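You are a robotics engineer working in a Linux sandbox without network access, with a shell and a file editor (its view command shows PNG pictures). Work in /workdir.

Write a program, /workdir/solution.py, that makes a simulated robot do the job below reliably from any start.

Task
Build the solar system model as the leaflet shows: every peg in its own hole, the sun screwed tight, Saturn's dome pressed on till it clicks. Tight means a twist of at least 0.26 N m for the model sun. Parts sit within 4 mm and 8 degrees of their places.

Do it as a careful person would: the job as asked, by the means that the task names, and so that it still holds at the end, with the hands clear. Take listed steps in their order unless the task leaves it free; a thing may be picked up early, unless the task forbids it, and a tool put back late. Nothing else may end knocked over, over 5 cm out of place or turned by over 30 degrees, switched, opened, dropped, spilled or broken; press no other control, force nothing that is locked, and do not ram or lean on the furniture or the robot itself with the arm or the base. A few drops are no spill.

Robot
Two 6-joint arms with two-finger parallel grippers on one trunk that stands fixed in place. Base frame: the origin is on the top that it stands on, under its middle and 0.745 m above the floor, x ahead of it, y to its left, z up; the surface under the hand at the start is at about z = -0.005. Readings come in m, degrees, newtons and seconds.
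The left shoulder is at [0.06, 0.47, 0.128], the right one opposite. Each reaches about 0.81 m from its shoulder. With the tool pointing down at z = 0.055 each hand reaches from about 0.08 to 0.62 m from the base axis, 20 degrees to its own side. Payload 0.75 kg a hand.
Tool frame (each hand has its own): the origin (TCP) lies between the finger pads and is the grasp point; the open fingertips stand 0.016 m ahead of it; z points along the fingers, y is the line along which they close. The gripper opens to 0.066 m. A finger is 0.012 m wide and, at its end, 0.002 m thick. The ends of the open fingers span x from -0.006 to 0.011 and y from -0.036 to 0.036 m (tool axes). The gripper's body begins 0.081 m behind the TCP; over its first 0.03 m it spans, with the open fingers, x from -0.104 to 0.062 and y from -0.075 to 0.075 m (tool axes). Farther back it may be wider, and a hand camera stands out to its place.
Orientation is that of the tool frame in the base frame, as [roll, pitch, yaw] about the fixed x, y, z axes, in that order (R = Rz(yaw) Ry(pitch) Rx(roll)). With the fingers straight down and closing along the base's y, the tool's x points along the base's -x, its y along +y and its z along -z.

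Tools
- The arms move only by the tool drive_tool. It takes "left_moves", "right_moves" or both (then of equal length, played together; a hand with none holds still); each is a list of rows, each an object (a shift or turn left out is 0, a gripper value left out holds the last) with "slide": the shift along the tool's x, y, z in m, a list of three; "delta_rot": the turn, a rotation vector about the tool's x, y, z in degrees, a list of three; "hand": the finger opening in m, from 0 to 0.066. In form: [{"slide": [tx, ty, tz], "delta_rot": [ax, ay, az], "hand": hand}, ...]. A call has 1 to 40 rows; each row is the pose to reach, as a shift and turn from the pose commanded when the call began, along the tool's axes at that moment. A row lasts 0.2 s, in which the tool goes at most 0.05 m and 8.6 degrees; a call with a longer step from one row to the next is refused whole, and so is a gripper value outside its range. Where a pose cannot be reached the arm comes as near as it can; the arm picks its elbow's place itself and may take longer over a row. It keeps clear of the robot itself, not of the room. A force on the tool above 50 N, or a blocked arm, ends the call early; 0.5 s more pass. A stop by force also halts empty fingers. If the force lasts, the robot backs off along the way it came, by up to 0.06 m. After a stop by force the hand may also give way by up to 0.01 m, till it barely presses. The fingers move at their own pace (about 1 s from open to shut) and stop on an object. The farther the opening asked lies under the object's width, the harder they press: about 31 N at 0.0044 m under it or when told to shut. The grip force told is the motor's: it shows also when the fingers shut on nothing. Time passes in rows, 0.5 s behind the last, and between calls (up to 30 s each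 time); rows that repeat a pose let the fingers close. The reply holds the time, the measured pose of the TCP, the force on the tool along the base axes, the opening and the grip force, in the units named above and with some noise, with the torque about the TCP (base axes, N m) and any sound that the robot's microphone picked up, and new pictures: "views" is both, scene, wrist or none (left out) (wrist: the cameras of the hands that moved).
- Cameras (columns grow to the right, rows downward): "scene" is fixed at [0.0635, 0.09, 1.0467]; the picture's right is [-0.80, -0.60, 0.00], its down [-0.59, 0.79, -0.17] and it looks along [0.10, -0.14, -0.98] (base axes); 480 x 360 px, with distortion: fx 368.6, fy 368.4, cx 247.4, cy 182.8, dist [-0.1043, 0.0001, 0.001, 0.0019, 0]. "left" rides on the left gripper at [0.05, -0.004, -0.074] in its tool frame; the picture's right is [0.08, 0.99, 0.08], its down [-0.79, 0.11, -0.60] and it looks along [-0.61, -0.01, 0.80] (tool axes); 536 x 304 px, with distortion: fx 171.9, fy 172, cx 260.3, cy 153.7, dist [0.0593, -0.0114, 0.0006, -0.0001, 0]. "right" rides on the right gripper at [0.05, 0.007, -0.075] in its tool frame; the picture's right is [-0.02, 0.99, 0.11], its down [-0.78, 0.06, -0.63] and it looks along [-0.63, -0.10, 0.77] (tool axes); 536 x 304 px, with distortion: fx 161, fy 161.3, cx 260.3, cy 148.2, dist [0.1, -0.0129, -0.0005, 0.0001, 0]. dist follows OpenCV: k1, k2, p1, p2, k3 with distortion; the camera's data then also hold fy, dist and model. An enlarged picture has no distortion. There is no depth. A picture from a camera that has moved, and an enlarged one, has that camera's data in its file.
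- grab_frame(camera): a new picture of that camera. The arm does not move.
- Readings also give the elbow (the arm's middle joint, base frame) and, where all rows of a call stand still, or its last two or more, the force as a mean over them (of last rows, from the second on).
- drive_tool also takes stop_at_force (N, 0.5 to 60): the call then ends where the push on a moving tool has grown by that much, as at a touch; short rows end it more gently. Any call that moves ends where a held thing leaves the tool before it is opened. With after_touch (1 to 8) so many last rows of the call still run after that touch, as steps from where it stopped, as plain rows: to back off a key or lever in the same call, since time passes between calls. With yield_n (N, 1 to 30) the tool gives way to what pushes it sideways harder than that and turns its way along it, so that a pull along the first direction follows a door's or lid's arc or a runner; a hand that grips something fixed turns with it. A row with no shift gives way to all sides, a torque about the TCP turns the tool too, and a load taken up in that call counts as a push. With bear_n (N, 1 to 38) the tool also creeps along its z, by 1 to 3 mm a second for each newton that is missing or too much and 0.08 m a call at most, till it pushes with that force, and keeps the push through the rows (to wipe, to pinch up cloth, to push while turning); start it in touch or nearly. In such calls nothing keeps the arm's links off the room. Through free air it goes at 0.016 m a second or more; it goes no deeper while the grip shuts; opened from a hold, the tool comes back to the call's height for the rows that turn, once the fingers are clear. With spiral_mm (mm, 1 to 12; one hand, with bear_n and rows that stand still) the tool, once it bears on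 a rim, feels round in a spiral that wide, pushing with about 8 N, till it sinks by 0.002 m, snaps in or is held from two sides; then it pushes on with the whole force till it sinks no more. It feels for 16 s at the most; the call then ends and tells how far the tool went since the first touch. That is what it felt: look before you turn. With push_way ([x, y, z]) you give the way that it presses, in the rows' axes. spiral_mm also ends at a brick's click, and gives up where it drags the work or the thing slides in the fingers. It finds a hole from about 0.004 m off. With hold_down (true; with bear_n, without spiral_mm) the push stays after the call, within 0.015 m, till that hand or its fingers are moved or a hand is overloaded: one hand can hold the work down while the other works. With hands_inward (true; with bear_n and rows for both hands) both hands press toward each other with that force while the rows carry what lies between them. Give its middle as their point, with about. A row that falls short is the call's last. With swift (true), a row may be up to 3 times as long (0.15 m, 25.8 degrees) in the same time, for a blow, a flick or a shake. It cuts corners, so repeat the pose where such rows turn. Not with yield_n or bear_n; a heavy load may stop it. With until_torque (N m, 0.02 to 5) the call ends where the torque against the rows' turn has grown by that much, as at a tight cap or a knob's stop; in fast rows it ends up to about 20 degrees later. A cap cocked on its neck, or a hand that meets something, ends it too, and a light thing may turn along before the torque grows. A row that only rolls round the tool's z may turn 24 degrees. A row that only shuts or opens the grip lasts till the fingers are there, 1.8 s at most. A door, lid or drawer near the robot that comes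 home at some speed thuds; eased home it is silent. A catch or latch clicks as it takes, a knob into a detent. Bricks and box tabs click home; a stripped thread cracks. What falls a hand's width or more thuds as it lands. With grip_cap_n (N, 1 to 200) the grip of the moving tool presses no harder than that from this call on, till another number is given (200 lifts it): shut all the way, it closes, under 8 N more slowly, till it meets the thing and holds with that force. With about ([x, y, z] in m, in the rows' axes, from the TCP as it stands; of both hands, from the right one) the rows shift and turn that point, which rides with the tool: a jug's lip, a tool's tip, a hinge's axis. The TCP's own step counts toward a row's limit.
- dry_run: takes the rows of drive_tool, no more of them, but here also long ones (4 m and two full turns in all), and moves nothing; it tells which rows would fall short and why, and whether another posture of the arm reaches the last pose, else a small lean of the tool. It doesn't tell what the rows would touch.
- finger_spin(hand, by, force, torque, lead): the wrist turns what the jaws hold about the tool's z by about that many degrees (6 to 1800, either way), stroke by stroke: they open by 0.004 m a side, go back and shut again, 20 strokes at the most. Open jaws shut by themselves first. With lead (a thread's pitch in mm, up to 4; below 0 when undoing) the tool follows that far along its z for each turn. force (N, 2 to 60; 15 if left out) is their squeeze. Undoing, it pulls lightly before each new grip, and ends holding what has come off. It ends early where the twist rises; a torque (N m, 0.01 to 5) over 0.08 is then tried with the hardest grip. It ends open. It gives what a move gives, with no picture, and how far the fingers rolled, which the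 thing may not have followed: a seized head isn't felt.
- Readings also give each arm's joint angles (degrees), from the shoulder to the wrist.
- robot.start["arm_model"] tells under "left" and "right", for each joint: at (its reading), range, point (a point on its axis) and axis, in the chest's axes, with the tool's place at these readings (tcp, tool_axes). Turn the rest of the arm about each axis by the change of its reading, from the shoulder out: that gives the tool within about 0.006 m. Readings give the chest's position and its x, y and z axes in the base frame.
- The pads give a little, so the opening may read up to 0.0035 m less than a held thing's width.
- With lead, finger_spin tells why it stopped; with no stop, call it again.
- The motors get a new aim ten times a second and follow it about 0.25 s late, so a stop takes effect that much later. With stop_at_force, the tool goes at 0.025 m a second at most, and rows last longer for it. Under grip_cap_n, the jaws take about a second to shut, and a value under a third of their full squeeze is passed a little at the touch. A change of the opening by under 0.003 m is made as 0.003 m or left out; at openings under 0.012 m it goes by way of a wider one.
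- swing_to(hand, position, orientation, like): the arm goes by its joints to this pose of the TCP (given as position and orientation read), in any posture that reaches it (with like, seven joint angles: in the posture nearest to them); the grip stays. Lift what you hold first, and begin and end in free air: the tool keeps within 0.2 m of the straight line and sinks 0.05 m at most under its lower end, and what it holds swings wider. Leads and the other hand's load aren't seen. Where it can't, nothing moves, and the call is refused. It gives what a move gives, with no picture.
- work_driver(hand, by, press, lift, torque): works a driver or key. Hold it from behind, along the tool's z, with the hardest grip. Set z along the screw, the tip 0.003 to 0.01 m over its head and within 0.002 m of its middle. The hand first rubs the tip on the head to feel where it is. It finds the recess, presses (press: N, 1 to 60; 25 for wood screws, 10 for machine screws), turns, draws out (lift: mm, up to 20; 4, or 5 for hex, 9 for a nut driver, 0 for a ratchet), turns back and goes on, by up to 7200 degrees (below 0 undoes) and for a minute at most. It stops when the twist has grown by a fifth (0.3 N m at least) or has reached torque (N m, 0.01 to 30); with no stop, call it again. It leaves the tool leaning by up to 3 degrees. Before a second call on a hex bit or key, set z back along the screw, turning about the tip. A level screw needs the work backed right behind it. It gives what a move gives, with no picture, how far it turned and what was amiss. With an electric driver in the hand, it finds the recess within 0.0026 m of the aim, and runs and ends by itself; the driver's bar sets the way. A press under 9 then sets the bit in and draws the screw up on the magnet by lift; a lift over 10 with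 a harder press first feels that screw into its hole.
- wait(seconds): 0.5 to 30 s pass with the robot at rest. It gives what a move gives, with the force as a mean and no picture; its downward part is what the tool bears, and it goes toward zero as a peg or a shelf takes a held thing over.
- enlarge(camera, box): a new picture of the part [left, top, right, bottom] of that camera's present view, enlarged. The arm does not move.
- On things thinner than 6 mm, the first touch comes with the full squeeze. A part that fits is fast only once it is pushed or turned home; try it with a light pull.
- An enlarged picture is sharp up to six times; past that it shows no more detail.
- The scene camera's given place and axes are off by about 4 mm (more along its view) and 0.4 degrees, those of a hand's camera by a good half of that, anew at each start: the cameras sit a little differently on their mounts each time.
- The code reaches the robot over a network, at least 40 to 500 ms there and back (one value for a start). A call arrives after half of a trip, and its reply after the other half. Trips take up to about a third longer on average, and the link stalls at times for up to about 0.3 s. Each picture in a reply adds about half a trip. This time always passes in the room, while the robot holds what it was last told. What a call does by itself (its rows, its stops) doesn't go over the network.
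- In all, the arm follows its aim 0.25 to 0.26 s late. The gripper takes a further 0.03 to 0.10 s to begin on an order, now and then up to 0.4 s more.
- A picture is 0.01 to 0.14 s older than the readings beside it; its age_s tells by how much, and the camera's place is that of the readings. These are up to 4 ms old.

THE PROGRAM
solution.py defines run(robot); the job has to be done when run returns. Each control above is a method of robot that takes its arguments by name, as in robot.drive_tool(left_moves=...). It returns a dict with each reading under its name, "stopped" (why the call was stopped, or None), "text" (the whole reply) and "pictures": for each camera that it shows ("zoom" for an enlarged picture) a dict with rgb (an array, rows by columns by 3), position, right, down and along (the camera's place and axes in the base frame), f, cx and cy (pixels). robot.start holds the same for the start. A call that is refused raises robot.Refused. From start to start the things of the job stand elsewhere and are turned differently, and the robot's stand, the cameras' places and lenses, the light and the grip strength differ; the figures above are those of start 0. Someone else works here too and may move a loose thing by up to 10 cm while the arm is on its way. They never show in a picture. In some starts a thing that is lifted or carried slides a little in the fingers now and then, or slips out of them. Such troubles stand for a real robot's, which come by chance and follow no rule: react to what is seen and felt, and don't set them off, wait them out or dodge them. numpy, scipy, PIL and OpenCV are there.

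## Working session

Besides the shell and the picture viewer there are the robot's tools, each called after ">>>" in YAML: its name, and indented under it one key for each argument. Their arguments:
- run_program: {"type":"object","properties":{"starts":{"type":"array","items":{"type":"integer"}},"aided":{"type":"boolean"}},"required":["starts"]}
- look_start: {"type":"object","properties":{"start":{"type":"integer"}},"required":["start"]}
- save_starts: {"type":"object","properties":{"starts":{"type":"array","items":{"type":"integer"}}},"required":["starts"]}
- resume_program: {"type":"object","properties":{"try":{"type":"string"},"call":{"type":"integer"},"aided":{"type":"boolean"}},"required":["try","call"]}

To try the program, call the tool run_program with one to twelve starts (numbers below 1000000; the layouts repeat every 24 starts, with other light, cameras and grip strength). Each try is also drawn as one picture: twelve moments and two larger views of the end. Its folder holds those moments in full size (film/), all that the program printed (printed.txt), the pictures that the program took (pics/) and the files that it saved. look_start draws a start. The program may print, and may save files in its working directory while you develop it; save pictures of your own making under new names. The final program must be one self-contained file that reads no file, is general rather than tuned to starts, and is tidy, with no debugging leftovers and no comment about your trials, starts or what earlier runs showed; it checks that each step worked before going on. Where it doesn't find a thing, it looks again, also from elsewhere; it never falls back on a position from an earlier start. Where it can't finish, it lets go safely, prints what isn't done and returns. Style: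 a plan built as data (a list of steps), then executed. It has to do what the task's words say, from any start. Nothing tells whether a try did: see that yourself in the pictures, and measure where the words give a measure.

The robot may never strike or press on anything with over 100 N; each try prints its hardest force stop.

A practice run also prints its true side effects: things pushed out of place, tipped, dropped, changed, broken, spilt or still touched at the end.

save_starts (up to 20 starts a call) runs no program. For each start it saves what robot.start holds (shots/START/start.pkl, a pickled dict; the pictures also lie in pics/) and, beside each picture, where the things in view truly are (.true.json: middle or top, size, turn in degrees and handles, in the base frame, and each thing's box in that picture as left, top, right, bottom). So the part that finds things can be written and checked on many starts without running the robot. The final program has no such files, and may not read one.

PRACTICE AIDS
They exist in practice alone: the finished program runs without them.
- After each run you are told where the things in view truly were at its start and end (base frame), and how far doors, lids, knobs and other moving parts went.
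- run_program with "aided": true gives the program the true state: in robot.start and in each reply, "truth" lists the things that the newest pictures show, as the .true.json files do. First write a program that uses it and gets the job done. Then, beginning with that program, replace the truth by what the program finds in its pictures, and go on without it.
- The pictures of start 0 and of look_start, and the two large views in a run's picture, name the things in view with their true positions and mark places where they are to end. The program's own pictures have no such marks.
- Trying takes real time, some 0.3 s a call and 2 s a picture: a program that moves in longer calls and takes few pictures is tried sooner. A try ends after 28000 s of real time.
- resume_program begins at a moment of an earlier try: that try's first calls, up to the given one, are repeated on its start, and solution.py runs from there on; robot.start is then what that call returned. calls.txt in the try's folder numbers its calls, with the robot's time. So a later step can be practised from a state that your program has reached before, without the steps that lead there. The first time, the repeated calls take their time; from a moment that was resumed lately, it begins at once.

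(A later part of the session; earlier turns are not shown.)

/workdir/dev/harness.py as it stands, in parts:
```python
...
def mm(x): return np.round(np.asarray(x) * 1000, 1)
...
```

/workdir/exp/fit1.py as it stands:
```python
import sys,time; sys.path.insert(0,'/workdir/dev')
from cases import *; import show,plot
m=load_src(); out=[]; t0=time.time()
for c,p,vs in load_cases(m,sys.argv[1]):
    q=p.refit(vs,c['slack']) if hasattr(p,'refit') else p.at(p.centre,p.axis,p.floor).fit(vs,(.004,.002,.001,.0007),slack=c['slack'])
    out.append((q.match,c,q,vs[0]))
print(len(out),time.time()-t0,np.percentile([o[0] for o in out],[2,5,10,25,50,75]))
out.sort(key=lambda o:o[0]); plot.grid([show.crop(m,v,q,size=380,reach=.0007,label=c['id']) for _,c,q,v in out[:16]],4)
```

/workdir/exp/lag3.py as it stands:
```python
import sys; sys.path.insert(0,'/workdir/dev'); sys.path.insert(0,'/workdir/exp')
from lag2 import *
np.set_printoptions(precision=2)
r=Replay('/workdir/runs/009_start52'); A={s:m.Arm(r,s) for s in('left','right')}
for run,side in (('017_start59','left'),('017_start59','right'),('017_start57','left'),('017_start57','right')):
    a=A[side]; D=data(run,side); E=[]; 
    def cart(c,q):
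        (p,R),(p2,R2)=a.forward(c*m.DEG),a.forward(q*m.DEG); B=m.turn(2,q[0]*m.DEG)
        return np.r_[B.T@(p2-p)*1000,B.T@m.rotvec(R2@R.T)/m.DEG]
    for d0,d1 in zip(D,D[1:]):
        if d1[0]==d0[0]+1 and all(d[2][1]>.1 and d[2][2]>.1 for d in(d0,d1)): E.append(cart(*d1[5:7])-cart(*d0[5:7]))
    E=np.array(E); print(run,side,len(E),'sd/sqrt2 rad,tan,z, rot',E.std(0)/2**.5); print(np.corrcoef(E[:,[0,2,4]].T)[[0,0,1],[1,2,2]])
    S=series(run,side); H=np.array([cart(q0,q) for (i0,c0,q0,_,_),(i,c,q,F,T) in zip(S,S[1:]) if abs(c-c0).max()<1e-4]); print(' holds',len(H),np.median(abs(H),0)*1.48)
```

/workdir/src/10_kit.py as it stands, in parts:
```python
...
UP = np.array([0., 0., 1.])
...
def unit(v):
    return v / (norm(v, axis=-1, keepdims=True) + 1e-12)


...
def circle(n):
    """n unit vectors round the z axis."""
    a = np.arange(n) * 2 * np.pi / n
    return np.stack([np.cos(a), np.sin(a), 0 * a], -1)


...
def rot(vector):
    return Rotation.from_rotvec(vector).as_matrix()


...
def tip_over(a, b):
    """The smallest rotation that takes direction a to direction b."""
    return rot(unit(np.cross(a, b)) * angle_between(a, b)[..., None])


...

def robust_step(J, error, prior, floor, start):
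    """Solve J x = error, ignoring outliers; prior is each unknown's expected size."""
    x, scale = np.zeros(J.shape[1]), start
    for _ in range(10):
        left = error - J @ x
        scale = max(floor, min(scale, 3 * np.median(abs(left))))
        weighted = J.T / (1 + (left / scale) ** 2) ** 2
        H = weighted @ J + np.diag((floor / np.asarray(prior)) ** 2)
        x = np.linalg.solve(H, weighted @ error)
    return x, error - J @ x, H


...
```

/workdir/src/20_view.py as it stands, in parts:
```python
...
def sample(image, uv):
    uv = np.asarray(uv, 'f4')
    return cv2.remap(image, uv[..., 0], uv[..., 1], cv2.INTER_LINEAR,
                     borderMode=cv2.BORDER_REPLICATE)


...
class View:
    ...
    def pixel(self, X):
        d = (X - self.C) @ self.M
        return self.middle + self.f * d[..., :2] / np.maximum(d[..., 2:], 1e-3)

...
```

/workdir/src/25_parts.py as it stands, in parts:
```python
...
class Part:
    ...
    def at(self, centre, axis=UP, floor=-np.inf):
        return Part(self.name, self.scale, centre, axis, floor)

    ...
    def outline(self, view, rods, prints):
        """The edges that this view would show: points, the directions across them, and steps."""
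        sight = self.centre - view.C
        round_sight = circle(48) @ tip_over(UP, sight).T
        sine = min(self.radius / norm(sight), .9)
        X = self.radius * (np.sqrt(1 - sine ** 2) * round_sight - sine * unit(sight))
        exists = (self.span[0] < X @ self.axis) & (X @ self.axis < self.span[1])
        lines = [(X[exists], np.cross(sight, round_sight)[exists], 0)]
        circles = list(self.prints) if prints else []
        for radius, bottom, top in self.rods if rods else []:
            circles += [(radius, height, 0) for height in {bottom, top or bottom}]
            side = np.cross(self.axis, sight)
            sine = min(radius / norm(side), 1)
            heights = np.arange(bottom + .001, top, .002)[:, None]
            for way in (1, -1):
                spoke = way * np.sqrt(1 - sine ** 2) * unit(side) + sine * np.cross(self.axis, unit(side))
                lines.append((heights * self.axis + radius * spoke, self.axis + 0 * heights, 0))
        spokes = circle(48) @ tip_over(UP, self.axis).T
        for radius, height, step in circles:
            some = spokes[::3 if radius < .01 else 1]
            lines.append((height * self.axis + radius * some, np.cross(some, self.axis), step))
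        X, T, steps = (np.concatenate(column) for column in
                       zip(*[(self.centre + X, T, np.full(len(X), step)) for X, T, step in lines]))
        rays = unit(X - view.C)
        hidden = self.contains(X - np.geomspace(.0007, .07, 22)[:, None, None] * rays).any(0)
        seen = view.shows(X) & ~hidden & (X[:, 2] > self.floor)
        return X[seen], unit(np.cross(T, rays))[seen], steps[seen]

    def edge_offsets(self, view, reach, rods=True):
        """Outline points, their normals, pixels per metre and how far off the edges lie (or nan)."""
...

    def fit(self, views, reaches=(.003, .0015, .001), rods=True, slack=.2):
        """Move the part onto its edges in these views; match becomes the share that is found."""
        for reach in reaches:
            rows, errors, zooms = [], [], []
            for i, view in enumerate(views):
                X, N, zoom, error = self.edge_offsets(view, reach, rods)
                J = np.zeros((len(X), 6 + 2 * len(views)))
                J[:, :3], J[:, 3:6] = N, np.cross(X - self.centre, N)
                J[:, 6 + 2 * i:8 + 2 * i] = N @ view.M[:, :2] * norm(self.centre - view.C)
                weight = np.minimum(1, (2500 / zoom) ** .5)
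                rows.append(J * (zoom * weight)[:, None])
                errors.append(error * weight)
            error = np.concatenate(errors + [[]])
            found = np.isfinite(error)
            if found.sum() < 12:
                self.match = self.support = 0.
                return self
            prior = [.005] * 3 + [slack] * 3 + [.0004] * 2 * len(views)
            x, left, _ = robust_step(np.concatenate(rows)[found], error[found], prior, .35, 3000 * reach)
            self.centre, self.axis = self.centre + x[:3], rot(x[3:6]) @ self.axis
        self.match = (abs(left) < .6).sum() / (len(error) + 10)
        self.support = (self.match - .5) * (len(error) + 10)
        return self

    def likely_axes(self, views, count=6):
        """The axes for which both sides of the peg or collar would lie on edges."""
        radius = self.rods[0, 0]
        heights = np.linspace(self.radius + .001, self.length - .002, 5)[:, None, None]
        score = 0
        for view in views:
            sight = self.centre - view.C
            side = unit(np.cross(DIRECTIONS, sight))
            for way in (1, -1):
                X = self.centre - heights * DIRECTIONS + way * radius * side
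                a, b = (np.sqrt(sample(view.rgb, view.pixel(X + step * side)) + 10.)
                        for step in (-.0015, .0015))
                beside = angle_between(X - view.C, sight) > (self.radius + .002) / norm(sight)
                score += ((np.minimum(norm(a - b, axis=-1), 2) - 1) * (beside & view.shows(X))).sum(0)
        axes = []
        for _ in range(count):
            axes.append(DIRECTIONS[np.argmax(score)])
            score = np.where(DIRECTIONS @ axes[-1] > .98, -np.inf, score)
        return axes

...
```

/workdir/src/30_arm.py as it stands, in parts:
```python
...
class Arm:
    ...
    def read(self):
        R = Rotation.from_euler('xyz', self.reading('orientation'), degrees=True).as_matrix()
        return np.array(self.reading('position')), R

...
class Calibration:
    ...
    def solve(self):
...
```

```bash
cd /workdir && sed 's/ z[0-9]* [0-9]*s w[0-9]*//' runs/017_start59/dbg.txt | grep -v "twist\|travel" | cut -c1-150 | sed 's/\(settle \[[^]]*\]\).*/\1/' | sed -n 50,175p
```

```text
[257]     settle [ 1.4 -0.9  2.3]
[259] stroke [-0.   0.   3.7] to go 555 [0.9, -1.9, 11.4]
[260]   rolled 164 [0.04, 0.05, 0.07] [1.3, -1.6, 9.5]
[265]   disc [ 0.3 -0.1 -0.2] [-0.03 -0.06  0.  ]
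[266]   see sun [ 0.   0.  -2.2] foot [ 0.   0.  -2.2] tilt 0.1 match 0.78
[267]     settle [ 0.1 -0.4 -0.6]
[269] stroke [-0.   0.1  1.6] to go 233 [3.7, -4.2, 14.5]
[270]   rolled -4 [0.07, -0.09, 0.11] [-0.7, 1.1, 11.6]
[327]   disc [-1.   1.3 -0.1] [-0.05 -0.06 -0.37]
[328]   see sun [ 0.  -1.1  2.1] foot [ 0.  -1.1  2.1] tilt 0.1 match 0.31
[328] TROUBLE the sun is not where it was
[328] STEP screw sun
[332]   see sun [ 0.1  0.  -1.7] foot [ 0.1  0.  -1.7] tilt 0.1 match 0.69
[335]     settle [ 0.7 -0.1 -1.1]
[336]   disc [-0.  -0.3  0.1] [-0.04 -0.05 -0.02]
[337]   see sun [-0.  -0.2  0.1] foot [-0.  -0.2  0.1] tilt 0.1 match 0.78
[338]     settle [-0.1  1.3 -1.3]
[339]     settle [-0.1  1.1 -1.3]
[340]     settle [ 1.3 -1.7  2.7]
[341]     settle [ 0.3  0.3 -1.1]
[343] stroke [ 0.   0.2 -0.1] to go -16 [-1.4, 1.5, 12.3]
[355]   disc [0.  0.4 0.1] [-0.06 -0.08 -0.08]
[356]   see sun [-0.   0.3  0.2] foot [-0.   0.3  0.2] tilt 0.1 match 0.72
[356] tight [-0.   0.  -0.1]
[356] STEP fit venus
[356] MOVE venus to venus left cost 1.3 direct 1.3 tilt 16 axis in tool [-0.2756  0.     -0.9613] [2. 0. 4.]
[360]   see venus [-0.6  0.1  0.8] foot [-1.  -0.1  0.8] tilt 0.3 match 0.79
[363]     settle [ 0.3  0.1 -0.3]
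[364]   shut 0.0189 0.0211 [0.8, -1.7, 3.1]
[366]   load [1.6 0.  3.7] moved [-0.6 -0.   0.1] foot [-0.9 -0.2  0.2] match 0.86 0.0189
[366]   carry cost 0.9
[370]   disc [ 0.2  0.3 -0.5] [ 0.05 -0.08  0.05]
[371]   load [2.  0.1 3.5] moved [ 0.4  0.1 -0.2] foot [ 0.2  0.  -0.2] match 0.81 0.0189
[372]     down [-0.1  0.3 -3. ]
[373]     down [0.  1.4 0.4]
[374]     down [-0.3  1.4 -0.7]
[375]     settle [ 0.4 -0.7  1.7]
[376]     settle [ 0.5 -1.3  1.3]
[377]     settle [-0.4  0.1  0.4]
[378]   in [-0.3 -0.6 -2.4] [2.2, -2.3, 10.3]
[380]   disc [-0.1  0.2  0.3] [ 0.07 -0.1   0.02]
[381]   load [ 1.7 -0.2  0.4] moved [-0.2 -0.3 -3.1] foot [ 0.3 -2.1 -3.3] match 0.72 0.0181
[382]     down [-1.   3.4 -9.9]
[383]     down [ 0.3  1.9 -3. ]
[384]     down [-0.   0.   0.9]
[385]     settle [ 0.4 -1.3 -1.1]
[386]     settle [-0.8  0.5 -1.9]
[387]     settle [-0.2 -0.2 -0.3]
[388]   in [-0.8  0.3 -3.5] [0.5, 0.8, 3.1]
[389]   home [-0.8  0.3 -0.4] [-0.3, 0.1, 3.4]
[392]   disc [-0.4  0.1 -0.1] [ 0.04 -0.06 -0.15]
[393]   see venus [ 0.   0.5 -0.4] foot [-1.1 -2.7 -0.2] tilt 4.3 match 0.79
[393] STEP fit mercury
[393] MOVE mercury to mercury right cost 3.0 direct 3.0 tilt 14 axis in tool [-0.1361  0.2079 -0.9686] [2. 0. 4.]
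[398]   see mercury [-0.1  0.3  0.1] foot [-0.2  0.3  0.1] tilt 0.2 match 0.84
[401]     settle [ 0.1  0.1 -0.3]
[402]   shut 0.0105 0.0153 [-0.8, -0.4, 1.7]
[404]   load [ 3.2 -0.  -3.1] moved [ 1.2 -0.2 -6.8] foot [-0.3  4.  -6. ] match 0.81 0.0105
[404]   carry cost 3.1
[408]   disc [-0.2  0.1  0.2] [-0.02 -0.06 -0.04]
[409]   load [ 3.2  0.3 -2.8] moved [-0.1  0.3  0.3] foot [0.1 0.3 0.3] match 0.74 0.0105
[410]     down [-0.6 -3.4 -6.8]
[411]     down [ 0.6 -0.  -1.5]
[412]     down [ 0.8  1.1 -1.4]
[413]     settle [0.7 0.7 1.6]
[414]     settle [-0.3  0.5 -0.6]
[415]     settle [-0.6 -0.3 -1.4]
[416]     settle [-0.2  0.9  0.2]
[417]     settle [-0.1  0.9  3. ]
[418]   in [-0.1  0.3 -3.1] [1.2, 3.4, 1.9]
[419]   home [0.1 0.2 0.9] [-0.7, -2.5, 0.8]
[422]   disc [-0.   0.1 -0. ] [ 0.   -0.04 -0.03]
[423]   see mercury [-0.4  0.2 -0.2] foot [ 0.8 -0.4 -0.2] tilt 1.8 match 0.79
[423] STEP fit mars
[423] MOVE mars to mars left cost 0.6 direct 0.6 tilt 8 axis in tool [-0.1392 -0.     -0.9903] [2. 0. 4.]
[428]   see mars [ 0.2  0.3 -0.9] foot [ 0.3  0.5 -0.9] tilt 0.1 match 0.7
[431]     settle [-0.   0.5  1. ]
[432]   shut 0.0132 0.0182 [-0.1, -0.4, 2.2]
[434]   load [2.5 0.6 7.8] moved [0.  0.9 2.8] foot [-0.7  1.3  2.9] match 0.56 0.0132
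[434]   carry cost 0.4
[438]   disc [-0.  -0.2 -0.3] [ 0.07 -0.01 -0.03]
[439]   load [ 4.2 -0.5  9.8] moved [ 1.7 -1.1  2. ] foot [ 1.  -0.2  2.1] match 0.5 0.0132
[440]     down [ 0.3 -2.7  1.5]
[441]     down [-1.  -0.3 -0.4]
[442]     down [-0.9  0.3 -0.8]
[443]     settle [-0.3 -0.3  0.3]
[444]   in [ 0.9  1.  -5. ] [0.2, -0.4, 2.5]
[445]   home [-0.6 -0.5 -0.2] [1.5, -1.4, 3.9]
[448]   disc [0.1 0.4 0.2] [0.07 0.02 0.04]
[449]   see mars [-0.1  0.2 -0.1] foot [ 0.6 -1.  -0.1] tilt 1.9 match 0.76
[449] STEP fit moon
[449] MOVE moon to moon left cost 0.8 direct 0.8 tilt 8 axis in tool [-0.1392  0.     -0.9903] [2. 0. 4.]
[453]   see moon [-0.5  1.   1.5] foot [-0.4  0.3  1.5] tilt 0.8 match 0.85
[456]     settle [-0.  -0.   0.2]
[457]   shut 0.0116 0.0134 [-1.6, 4.2, 2.1]
[459]   load [ 2.1 -0.1  4.6] moved [ 0.  -0.1  0.4] foot [ 0.6 -1.2  0.3] match 0.83 0.0116
[459]   carry cost 0.1
[463]   disc [ 0.  -0.4  0.1] [0.07 0.   0.02]
[464]   load [ 2.6 -0.1  4.2] moved [ 0.5 -0.  -0.3] foot [ 0.5 -1.9 -0.4] match 0.79 0.0113
[465]     down [-2.2 -1.1 -0.1]
[466]     down [-0.7 -0.6  0.1]
[467]     down [ 0.3  0.8 -1. ]
[468]     settle [ 0.8 -0.1 -0.3]
[469]     settle [0.9 0.  1.2]
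[470]     settle [ 1.  -0.6  0.6]
[471]     settle [ 0.5 -0.2  0.2]
[472]   in [-1.3  0.3 -6.4] [1.1, -1.3, 2.5]
[473]   home [-1.9  1.1 -2.7] [0.5, -0.4, 2.3]
[476]   disc [-0.3  0.1  0. ] [ 0.08  0.02 -0.04]
[477]   see moon [-0.1  0.3 -0.2] foot [ 1.1 -1.7 -0.1] tilt 3.2 match 0.82
[477] STEP fit earth
[477] MOVE earth to earth left cost 0.5 direct 0.5 tilt 8 axis in tool [-0.1392  0.     -0.9903] [2. 0. 4.]
[481]   see earth [-0.   0.1 -0.8] foot [-0.1 -0.3 -0.8] tilt 0.2 match 0.83
[484]     settle [ 0.5 -2.3  2.4]
[485]     settle [ 0.6 -1.1 -0.5]
[486]     settle [ 0.1  2.8 -3.4]
[487]     settle [-0.3 -0.1 -0.3]
[488]   shut 0.0205 0.023 [0.8, -1.1, 0.0]
[490]   load [ 2.5 -0.1  3. ] moved [ 0.5 -0.4 -0.7] foot [ 0.5  0.3 -0.7] match 0.85 0.0205
[490]   carry cost 0.2
[494]   disc [ 0.2 -0.1 -0.2] [ 0.04  0.05 -0.03]
[495]   load [3.3 0.  3.3] moved [0.8 0.2 0.3] foot [0.7 0.3 0.3] match 0.81 0.0205
[496]     down [-0.9  0.8 -1. ]
[497]     down [ 0.8 -1.1  0.6]
[498]     down [-0.3  0.3 -0.6]
[499]     settle [-1.   1.2 -0.5]
```

```bash
cd /workdir && export OMP_NUM_THREADS=1 && cat exp/lag2.py; python3 exp/lag3.py | tail -20
```

```text
import sys; sys.path.insert(0,'/workdir/dev')
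from joints import *; import plot,re
def data(run,side):
    txt=open(glob.glob('/workdir/runs/'+run+'*')[0]+'/dbg.txt').read()
    free={int(x) for x in re.findall(r'\[(\d+) [^\]]*\]     (?:settle|down)',txt)}
    S=series(run,side)
    return [(i,c-c0,q-q0,c-q,c-q0,c,q) for (i0,c0,q0,_,_),(i,c,q,F,T) in zip(S,S[1:]) if i in free]
if __name__=='__main__':
  D=[data(r,s) for r,s in (('017_start59','left'),('017_start59','right'),('017_start57','left'))]
  P=[]
  for j in range(5):
    A=[[np.array([r[k][j] for r in d]) for k in range(1,7)] for d in D]
    P+=[plot.panel([(np.clip(a[1],-1.5,1.5),np.clip(a[2],-3,1)) for a in A],f'j{j} u vs dq',line=False,h=280),plot.panel([(np.clip(a[0],-2.5,2.5),np.clip(a[2],-3,1)) for a in A],f'j{j} u vs dc',line=False,h=280),plot.panel([(a[5],np.clip(a[2],-3,1)) for a in A],f'j{j} u vs q',line=False,h=280)]
  plot.grid(P,3)
017_start59 left 8 sd/sqrt2 rad,tan,z, rot [0.41 1.02 0.36 0.06 0.11 0.18]
[ 0.26 -0.34  0.04]
 holds 27 [0.5  0.35 0.3  0.12 0.14 0.14]
017_start59 right 7 sd/sqrt2 rad,tan,z, rot [0.46 2.63 0.44 0.11 0.16 0.29]
[ 0.27 -0.63 -0.61]
 holds 15 [0.41 0.39 0.44 0.13 0.11 0.03]
017_start57 left 15 sd/sqrt2 rad,tan,z, rot [0.7  2.2  0.97 0.09 0.14 0.28]
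[ 0.12 -0.2  -0.44]
 holds 8 [0.15 0.43 1.26 0.1  0.14 0.1 ]
017_start57 right 4 sd/sqrt2 rad,tan,z, rot [0.42 1.77 0.18 0.01 0.12 0.29]
[ 0.18  0.91 -0.25]
 holds 15 [0.6  0.52 0.3  0.14 0.13 0.12]
```

```bash
cd /workdir && export OMP_NUM_THREADS=1 && cp -r src /tmp/src_017 && python3 - <<'E'
import re
def sub(f,a,b):
    s=open(f).read(); assert s.count(a)==1,(f,a,s.count(a)); open(f,'w').write(s.replace(a,b))
sub('src/10_kit.py','''def robust_step(J, error, prior, floor, start):
    """Solve J x = error, ignoring outliers; prior is each unknown's expected size."""
    x, scale = np.zeros(J.shape[1]), start
''','''def robust_step(J, error, prior, floor, start, likely=0.):
    """Solve J x = error, ignoring outliers; prior is how far each unknown may lie from likely."""
    x, scale, pull = np.zeros(J.shape[1]), start, (floor / np.asarray(prior)) ** 2
''')
sub('src/10_kit.py','''        H = weighted @ J + np.diag((floor / np.asarray(prior)) ** 2)
        x = np.linalg.solve(H, weighted @ error)
''','''        H = weighted @ J + np.diag(pull)
        x = np.linalg.solve(H, weighted @ error + pull * likely)
''')
sub('src/25_parts.py','self.axis + 0 * heights, 0))','way * self.axis + 0 * heights, 0))')
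s=open('src/25_parts.py').read()
a=s.index('    def fit(self'); b=s.index('    def likely_axes')
s=s[:a]+'''    def offset_to(self, other):
        return np.r_[other.centre - self.centre, np.cross(self.axis, other.axis)]

    def fit(self, views, reaches=(.003, .0015, .001), rods=True, slack=.2, expected=None):
        """Move the part onto its edges in these views; match becomes the share that is found.

        Beside the pose, the unknowns are how thick the ball and the rods look and each view's aim.
        """
        for reach in reaches:
            rows, errors = [], []
            for i, view in enumerate(views):
                X, N, zoom, error = self.edge_offsets(view, reach, rods)
                on_ball = norm(X - self.centre, axis=1) < 1.05 * self.radius
                J = np.c_[N, np.cross(X - self.centre, N), on_ball, ~on_ball, np.zeros((len(X), 2 * len(views)))]
                J[:, 8 + 2 * i:10 + 2 * i] = N @ view.M[:, :2] * norm(self.centre - view.C)
                weight = np.minimum(1, (2500 / zoom) ** .5)
                rows.append(J * (zoom * weight)[:, None])
                errors.append(error * weight)
            error = np.concatenate(errors + [[]])
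            found = np.isfinite(error)
            if found.sum() < 12:
                self.match, self.support = 0., -np.inf
                return self
            back = np.r_[self.offset_to(expected or self), np.zeros(2 + 2 * len(views))]
            prior = np.repeat([np.hypot(.0006 if expected else .005, norm(back[:3])),
                               np.hypot(slack, norm(back[3:]) / 2), .00007, .0004], [3, 3, 2, 2 * len(views)])
            x, left, _ = robust_step(np.concatenate(rows)[found], error[found], prior, .35, 3000 * reach, back)
            self.centre, self.axis = self.centre + x[:3], rot(x[3:6]) @ self.axis
        self.match = (abs(left) < .6).sum() / (len(error) + 10)
        self.support = (self.match - .5) * (len(error) + 10)
        return self

    def refit(self, view, slack):
        """The best fit in one view near this pose; slack is how far the axis is likely to be off."""
        def attempt(centre, axis):
            return self.at(centre, axis, self.floor).fit([view], (.002, .001, .0007), True, slack, self)

        def merit(part):
            return part.support - 2 * np.log(1 + (norm(part.foot - self.foot) / .002) ** 2)

        shifts = np.concatenate([.003 * n * circle(5 * n + 1) for n in range(4)])
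        across = shifts @ tip_over(UP, self.centre - view.C).T
        best = max((attempt(self.centre + shift, self.axis) for shift in across), key=merit)
        if slack > .01:
            axes = unit(best.axis + shifts @ tip_over(UP, best.axis).T / .03)
            best = max((attempt(best.centre, axis) for axis in axes), key=merit)
        return best

'''+s[b:]
open('src/25_parts.py','w').write(s)
sub('exp/fit1.py',"p.refit(vs,","p.refit(vs[0],")
E
cat > dev/ed.py <<'E'
def sub(f,a,b):
    f='/workdir/src/'+f if '/' not in f else f
    s=open(f).read(); assert s.count(a)==1,(f,a,s.count(a)); open(f,'w').write(s.replace(a,b))
def between(f,a,b,new):
    f='/workdir/src/'+f if '/' not in f else f
    s=open(f).read(); assert s.count(a)==1,(a,s.count(a)); i=s.index(a); j=s.index(b,i+1) if b else len(s); open(f,'w').write(s[:i]+new+s[j:])
E
python3 exp/fit1.py 017 | tail -3; cat dev/show.py | head -30
```

```text
119 36.85165190696716 [0.5382 0.6382 0.6958 0.7411 0.7647 0.8228]
import numpy as np,cv2
def crop(m,v,part,size=260,reach=.001,label=''):
    c=(part.centre*2+part.foot)/3; h=max(part.radius*1.35,part.length*.75)
    z=m.unit(c-v.C); x=m.unit(np.cross(z,m.UP+1e-3)); y=np.cross(z,x); g=np.linspace(-h,h,size)
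    im=m.sample(v.rgb,v.pixel(c+g[None,:,None]*x+g[:,None,None]*y))[:,:,::-1].copy()
    def px(X):
        d=X-v.C; d=d/(d@z)[:,None]*np.linalg.norm(c-v.C); return np.round((np.c_[d@x,d@y]/h+1)/2*(size-1)).astype(int)
    X,N,zoom,e=part.edge_offsets(v,reach)
    for p,q,k in zip(px(X),px(X+N*(np.nan_to_num(e)/zoom)[:,None]),e):
        cv2.circle(im,tuple(map(int,p)),0,(255,255,255) if np.isfinite(k) else (255,0,0),-1)
        if np.isfinite(k): cv2.circle(im,tuple(map(int,q)),1,(0,255,0) if abs(k)<.6 else (0,0,255),-1)
    cv2.putText(im,f'{part.name} {part.match:.2f} {label}',(2,12),0,.42,(255,255,255)); return im
```

View /tmp/m.png

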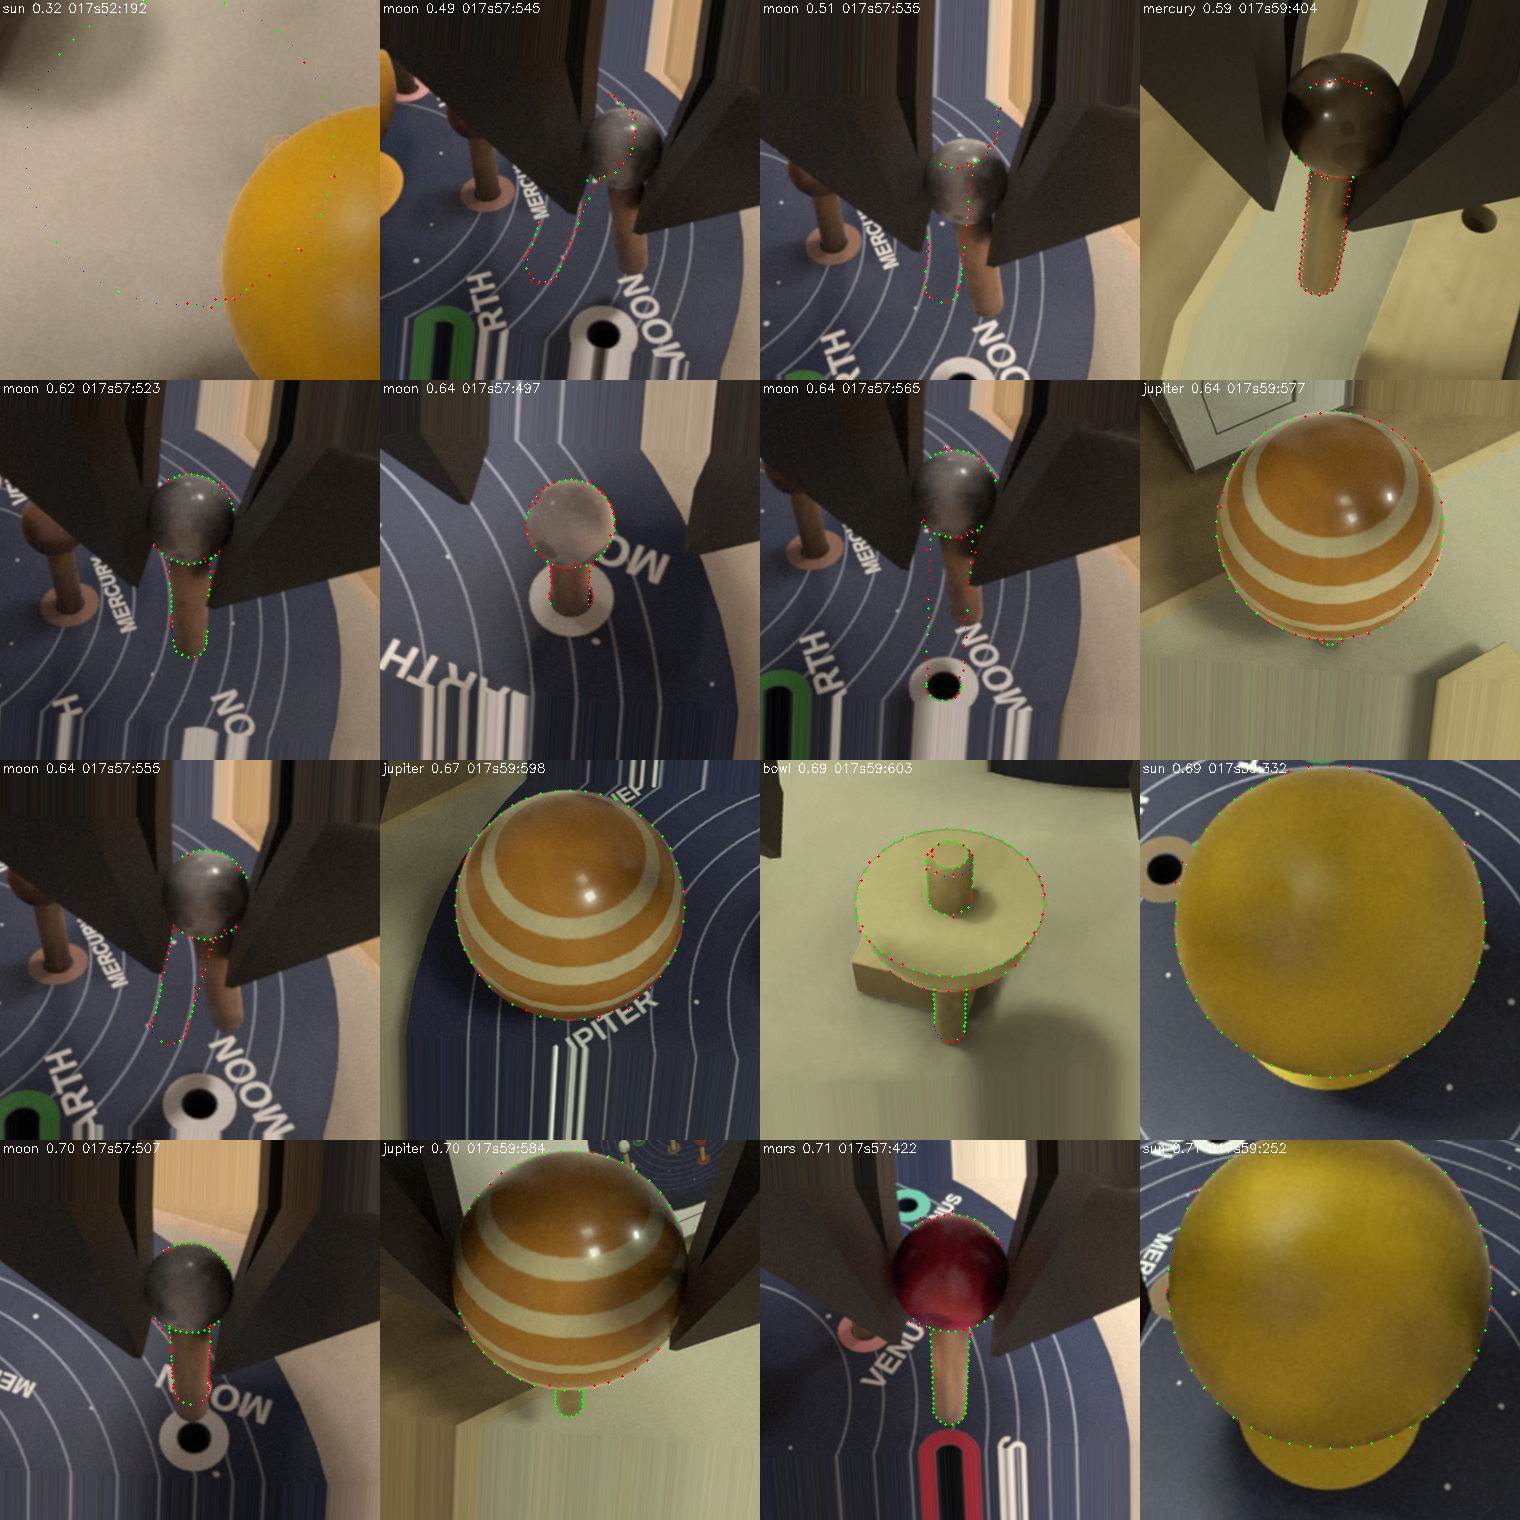

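```bash
cd /workdir && export OMP_NUM_THREADS=1 && PYTHONPATH=dev python3 - <<'E'
from ed import *
between('25_parts.py','    def refit(self','    def likely_axes','''    def refit(self, view, slack):
        """The best fit in one view near this pose; slack is how far the axis is likely to be off."""
        def attempt(centre, axis):
            return self.at(centre, axis, self.floor).fit([view], (.002, .001, .0007), True, slack, self)

        def merit(part):
            X, N, zoom, error = part.edge_offsets(view, .0007)
            if part.match == 0 or len(X) == 0:
                return -np.inf
            a, b = np.sqrt(sample(view.rgb, view.pixel(np.array([X + .0012 * N, X - .0012 * N]))) + 10.)
            proof = np.minimum(norm(a - b, axis=1) / 1.5, 1) * (abs(error) < .4 + .00015 * zoom)
            return np.sum(proof - .2) - 2 * np.log(1 + (norm(part.foot - self.foot) / .002) ** 2)

        shifts = np.concatenate([.003 * n * circle(5 * n + 1) for n in range(4)])
        places = np.r_[shifts @ tip_over(UP, self.centre - view.C).T, np.outer([-.007, -.004, .004, .007], self.axis)]
        best = max((attempt(self.centre + shift, self.axis) for shift in places), key=merit)
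        for spread in [50, 25] if slack > .01 else []:
            axes = unit(best.axis + spread * shifts @ tip_over(UP, best.axis).T)
            best = max((attempt(best.centre, axis) for axis in axes), key=merit)
        return best

''')
E
python3 exp/fit1.py 017 | tail -3
```

```text
119 67.45646572113037 [0.5273 0.6204 0.6821 0.726  0.7647 0.817 ]
```

View /tmp/m.png

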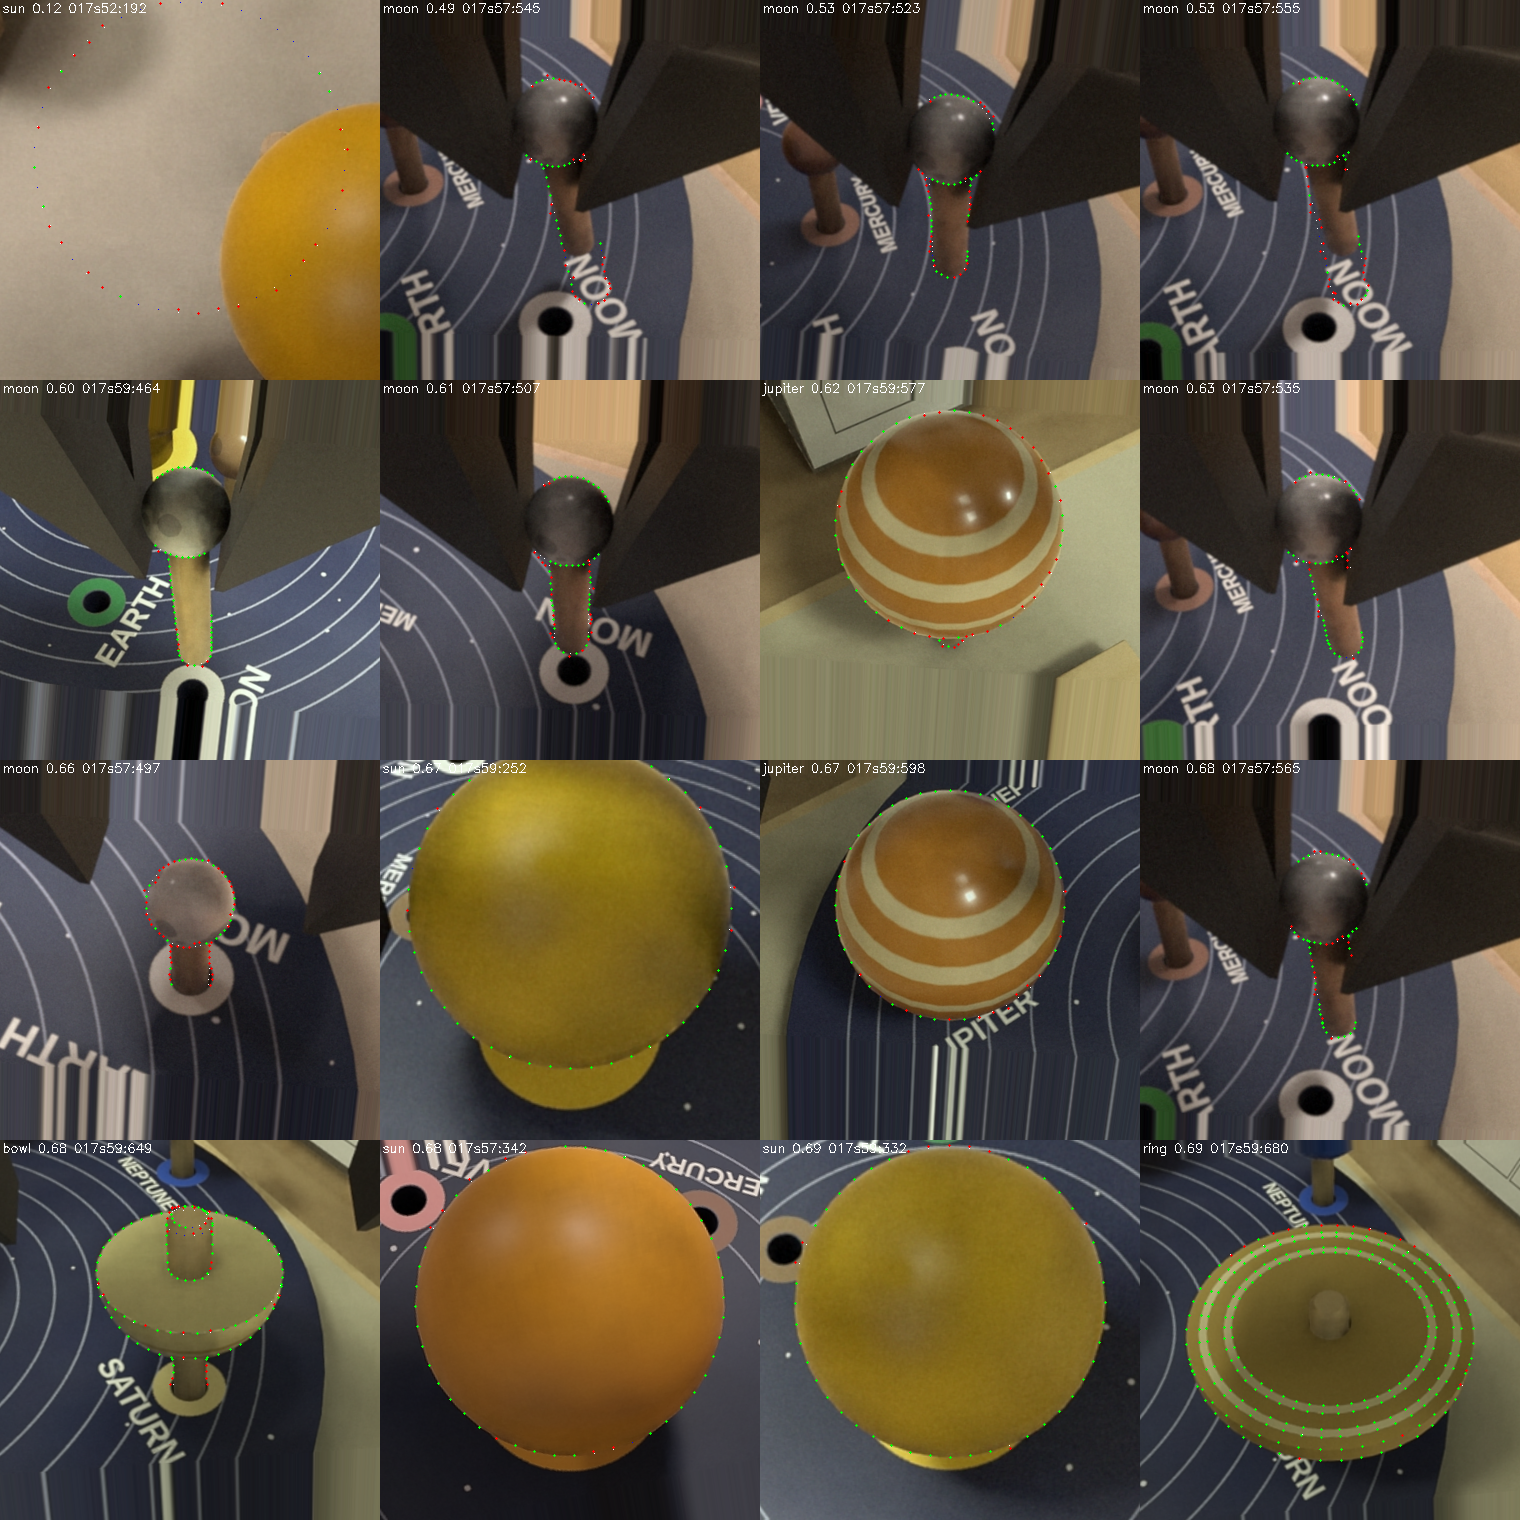

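```bash
cd /workdir && export OMP_NUM_THREADS=1 && PYTHONPATH=dev python3 - <<'E'
from ed import *
between('25_parts.py','    def refit(self','        shifts = np.conc','''    def proof(self, view):
        """How much of the outline parts two colours, with one hue all along the inside of the rods."""
        X, N, zoom, error = self.edge_offsets(view, .0007)
        if self.match == 0 or len(X) == 0:
            return -np.inf
        outer, inner = sample(view.rgb, view.pixel(np.array([X + .0012 * N, X - .0012 * N]))) + 10.
        proof = np.minimum(norm(outer ** .5 - inner ** .5, axis=1) / 1.5, 1) * (abs(error) < .4 + .00015 * zoom)
        hues = unit(inner[norm(X - self.centre, axis=1) > 1.05 * self.radius])
        odd = np.sum(norm(hues - np.median(hues, axis=0), axis=1) > .09) if len(hues) else 0
        return np.sum(proof - .2) - odd

    def refit(self, view, slack):
        """The best fit in one view near this pose; slack is how far the axis is likely to be off."""
        def attempt(centre, axis):
            return self.at(centre, axis, self.floor).fit([view], (.002, .001, .0007), True, slack, self)

        def merit(part):
            return part.proof(view) - 2 * np.log(1 + (norm(part.foot - self.foot) / .002) ** 2)

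''')
E
cat >> exp/fit1.py <<'E'
for _,c,q,v in sorted(out,key=lambda o:o[1]['id']):
    d=q.foot-(c['centre']-q.length*c['axis'])
    if np.linalg.norm(d)>float(sys.argv[2] if len(sys.argv)>2 else 1): print(c['id'],c['who'],c['name'],m.mm(q.centre-c['centre']),m.mm(d),round(q.match,2),round(q.proof(v),1))
E
python3 exp/fit1.py 017 .0022 | tail -40; grep -h -A1 "in \[" runs/017_*/dbg.txt | grep "in \[\|home" | sed 's/ z[0-9]* [0-9]*s w[0-9]*//' | cut -c1-70 | paste - - | head -30
```

```text
119 74.02217936515808 [0.479  0.5975 0.6724 0.7245 0.7647 0.8182]
017s52:192 see sun [ 2.3 -1.1  0.1] [ 2.3 -1.1  0.1] 0.12 -5.7
017s52:227 see sun [-0.5  0.3  0.7] [ 1.5 -3.7  1. ] 0.81 42.0
017s52:252 see sun [0.  0.2 0.3] [-2.6 -2.   0.5] 0.83 38.1
017s52:305 see sun [-0.1 -0.2 -2.2] [-0.1 -0.2 -2.2] 0.76 33.3
017s57:282 see sun [ 0.  -0.3 -2.2] [ 0.  -0.3 -2.2] 0.78 32.7
017s57:347 see venus [-0.5  0.1  0.4] [ 2.3 -0.3  0.5] 0.8 51.2
017s57:497 see moon [ 0.4 -0.5  0.4] [-1.7  2.2  0.2] 0.66 37.4
017s57:507 see_load moon [ 0.1  0.9 -1.5] [-4.7 -1.5 -1.8] 0.61 36.5
017s57:511 see_load moon [-9.9 -2.2 -8.4] [-6.3  4.2 -7.8] 0.38 7.8
017s57:523 see_load moon [-0.1 -0.3  0.3] [-2.8 -8.1  1.1] 0.58 28.7
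017s57:535 see_load moon [ 0.3 -0.3 -0. ] [-6.7 -5.   0.8] 0.63 32.1
017s57:545 see_load moon [-0.8  2.3 -0.6] [11.9  2.5  1.3] 0.46 16.3
017s57:555 see_load moon [ 0.9 -1.7  1.5] [5.4 7.1 2.8] 0.51 17.8
017s57:565 see_load moon [-14.1 -19.3 -19.2] [-10.3  -9.3 -17.6] 0.52 17.6
017s59:381 see_load venus [-0.   0.6  3. ] [-1.2  2.1  3. ] 0.74 46.8
017s59:404 see_load mercury [ 1.8 -1.8  6.3] [-2.5 -1.   6.5] 0.81 36.1
017s59:434 see_load mars [-1.4 -0.2  7.6] [-0.8  0.8  7.6] 0.75 33.4
017s59:439 see_load mars [-1.   0.7  9.9] [-0.7  0.1  9.9] 0.73 31.2
017s59:534 see_load neptune [-0.   0.4  1.3] [-3.7 -1.2  1.5] 0.77 40.8
017s59:627 see_load bowl [-0.8  0.3  0.5] [-2.6 -2.4  0.6] 0.7 61.6
017s59:639 see_load bowl [ 1.7  2.5 -3.1] [-0.6 -1.4 -2.9] 0.72 71.2
017s59:680 see ring [ 1.3  1.3 -1.3] [ 1.3  1.3 -1.3] 0.69 199.3
017s59:726 see dome [-2.8 -1.7  3. ] [-2.6 -1.5  3. ] 0.82 110.2
017s59:746 see ring [-1.9 -1.2  0.1] [-1.9 -1.2  0.1] 0.93 109.6
017s59:763 see dome [ 0.  -0.4  2.9] [ 0.  -0.4  2.9] 0.83 109.8
[247]   in [ 0.4 -0.2 -4. ] [-0.1, 0.1, 3.4]	[248]   home [ 0.5 -0.2  0.4] [-1.9, -5.0, 4.1]
[217]   in [-0.  -0.2 -4.8] [-0.5, -0.4, 3.1]	[218]   home [ 0.1 -0.1 -0.3] [-0.5, -2.3, 4.7]
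[363]   in [-0.3 -0.1 -0.8] [1.7, -0.6, 5.2]	[372]   in [ 0.2 -0.1 -3.8] [0.1, -0.7, 4.0]
[373]   home [ 0.6  0.2 -0.8] [-1.1, -0.5, 5.5]	[401]   in [-0.1 -0.1 -5.1] [0.0, 0.1, 1.8]
[402]   home [ 0.  -0.3 -0.9] [-0.7, 1.1, 2.5]	[431]   in [ 0.4 -0.4 -5.9] [0.5, 0.1, 1.9]
[432]   home [ 0.5 -0.8 -0. ] [-0.3, -0.5, 2.1]	[468]   in [ 0.7  0.9 -0. ] [-0.4, 2.3, 8.0]
[476]   in [ 0.5 -3.1 -0.4] [-0.3, -1.2, 6.0]	[486]   in [-0.1 -1.8 -0.4] [0.5, 6.4, 4.9]
[520]   in [ 0.3 -3.3  0.7] [-0.5, 3.6, 9.9]	[532]   in [ 1.6 -1.2  0.9] [0.4, -0.6, 7.1]
[540]   in [ 0.7 -1.5  0.4] [-1.0, 1.4, 9.2]	[550]   in [ 0.8  0.2 -1.1] [1.4, 1.2, 12.1]
[560]   in [ 1.2 -0.9 -0.6] [-0.5, 3.6, 9.1]	[570]   in [-0.5 -0.6  0.5] [-0.6, 2.1, 11.8]
[215]   in [ 2.   1.2 -3.5] [0.5, 1.5, 5.4]	[216]   home [2.1 1.4 1. ] [5.1, 8.9, 1.0]
[378]   in [-0.3 -0.6 -2.4] [2.2, -2.3, 10.3]	[388]   in [-0.8  0.3 -3.5] [0.5, 0.8, 3.1]
[389]   home [-0.8  0.3 -0.4] [-0.3, 0.1, 3.4]	[418]   in [-0.1  0.3 -3.1] [1.2, 3.4, 1.9]
[419]   home [0.1 0.2 0.9] [-0.7, -2.5, 0.8]	[444]   in [ 0.9  1.  -5. ] [0.2, -0.4, 2.5]
[445]   home [-0.6 -0.5 -0.2] [1.5, -1.4, 3.9]	[472]   in [-1.3  0.3 -6.4] [1.1, -1.3, 2.5]
[473]   home [-1.9  1.1 -2.7] [0.5, -0.4, 2.3]	[503]   in [-0.3  0.1 -5.3] [0.5, -0.6, 2.9]
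[504]   home [-0.2 -0.2 -1.3] [0.8, 0.3, 3.2]	[531]   in [ 0.6 -3.  -1.3] [0.2, 1.2, 3.1]
[539]   in [ 0.4 -0.6 -4.6] [0.8, 0.3, 2.5]	[540]   home [ 0.2 -0.1 -1. ] [-1.8, 1.7, 4.0]
[568]   in [-0.3  0.2 -4.3] [1.8, -0.4, 2.1]	[569]   home [-0.4  0.2  0.1] [0.0, -0.4, 3.1]
[593]   in [-0.3  0.  -8.9] [2.3, -1.4, 2.7]	[594]   home [ 0.2 -0.6 -0.9] [1.4, 0.2, 9.3]
[624]   in [ 1.7  1.3 -0.5] [1.2, 0.4, 4.8]	[636]   in [2.7 4.2 3.2] [-0.1, 0.7, 8.8]
[644]   in [ 0.4 -0.4 -5.8] [0.3, 1.3, 2.2]	[645]   home [ 1.2  1.3 -1.6] [2.2, 1.9, 5.5]
[675]   in [ 0.4  0.  -6.1] [-0.7, -0.4, 1.5]	[676]   home [ 1.3  0.9 -1. ] [0.1, 0.6, 2.2]
[705]   in [ 1.   0.8 -1.6] [-0.2, 1.0, 1.9]	[719]   in [-1.2  0.6 -3.5] [0.5, 0.8, 1.8]
[720]   home [0.6 1.4 2.5] [1.8, 1.9, 5.7]	[756]   in [-0.   0.4 -4.6] [0.6, -0.2, 2.7]
[757]   home [0.6 2.1 1.9] [1.7, 1.3, 6.5]	
```

```bash
cd /workdir && python3 -c "
import cv2; a=cv2.imread('/tmp/m.png'); cv2.imwrite('/tmp/m2.png',a[:760])"
```

```text
(no output)
```

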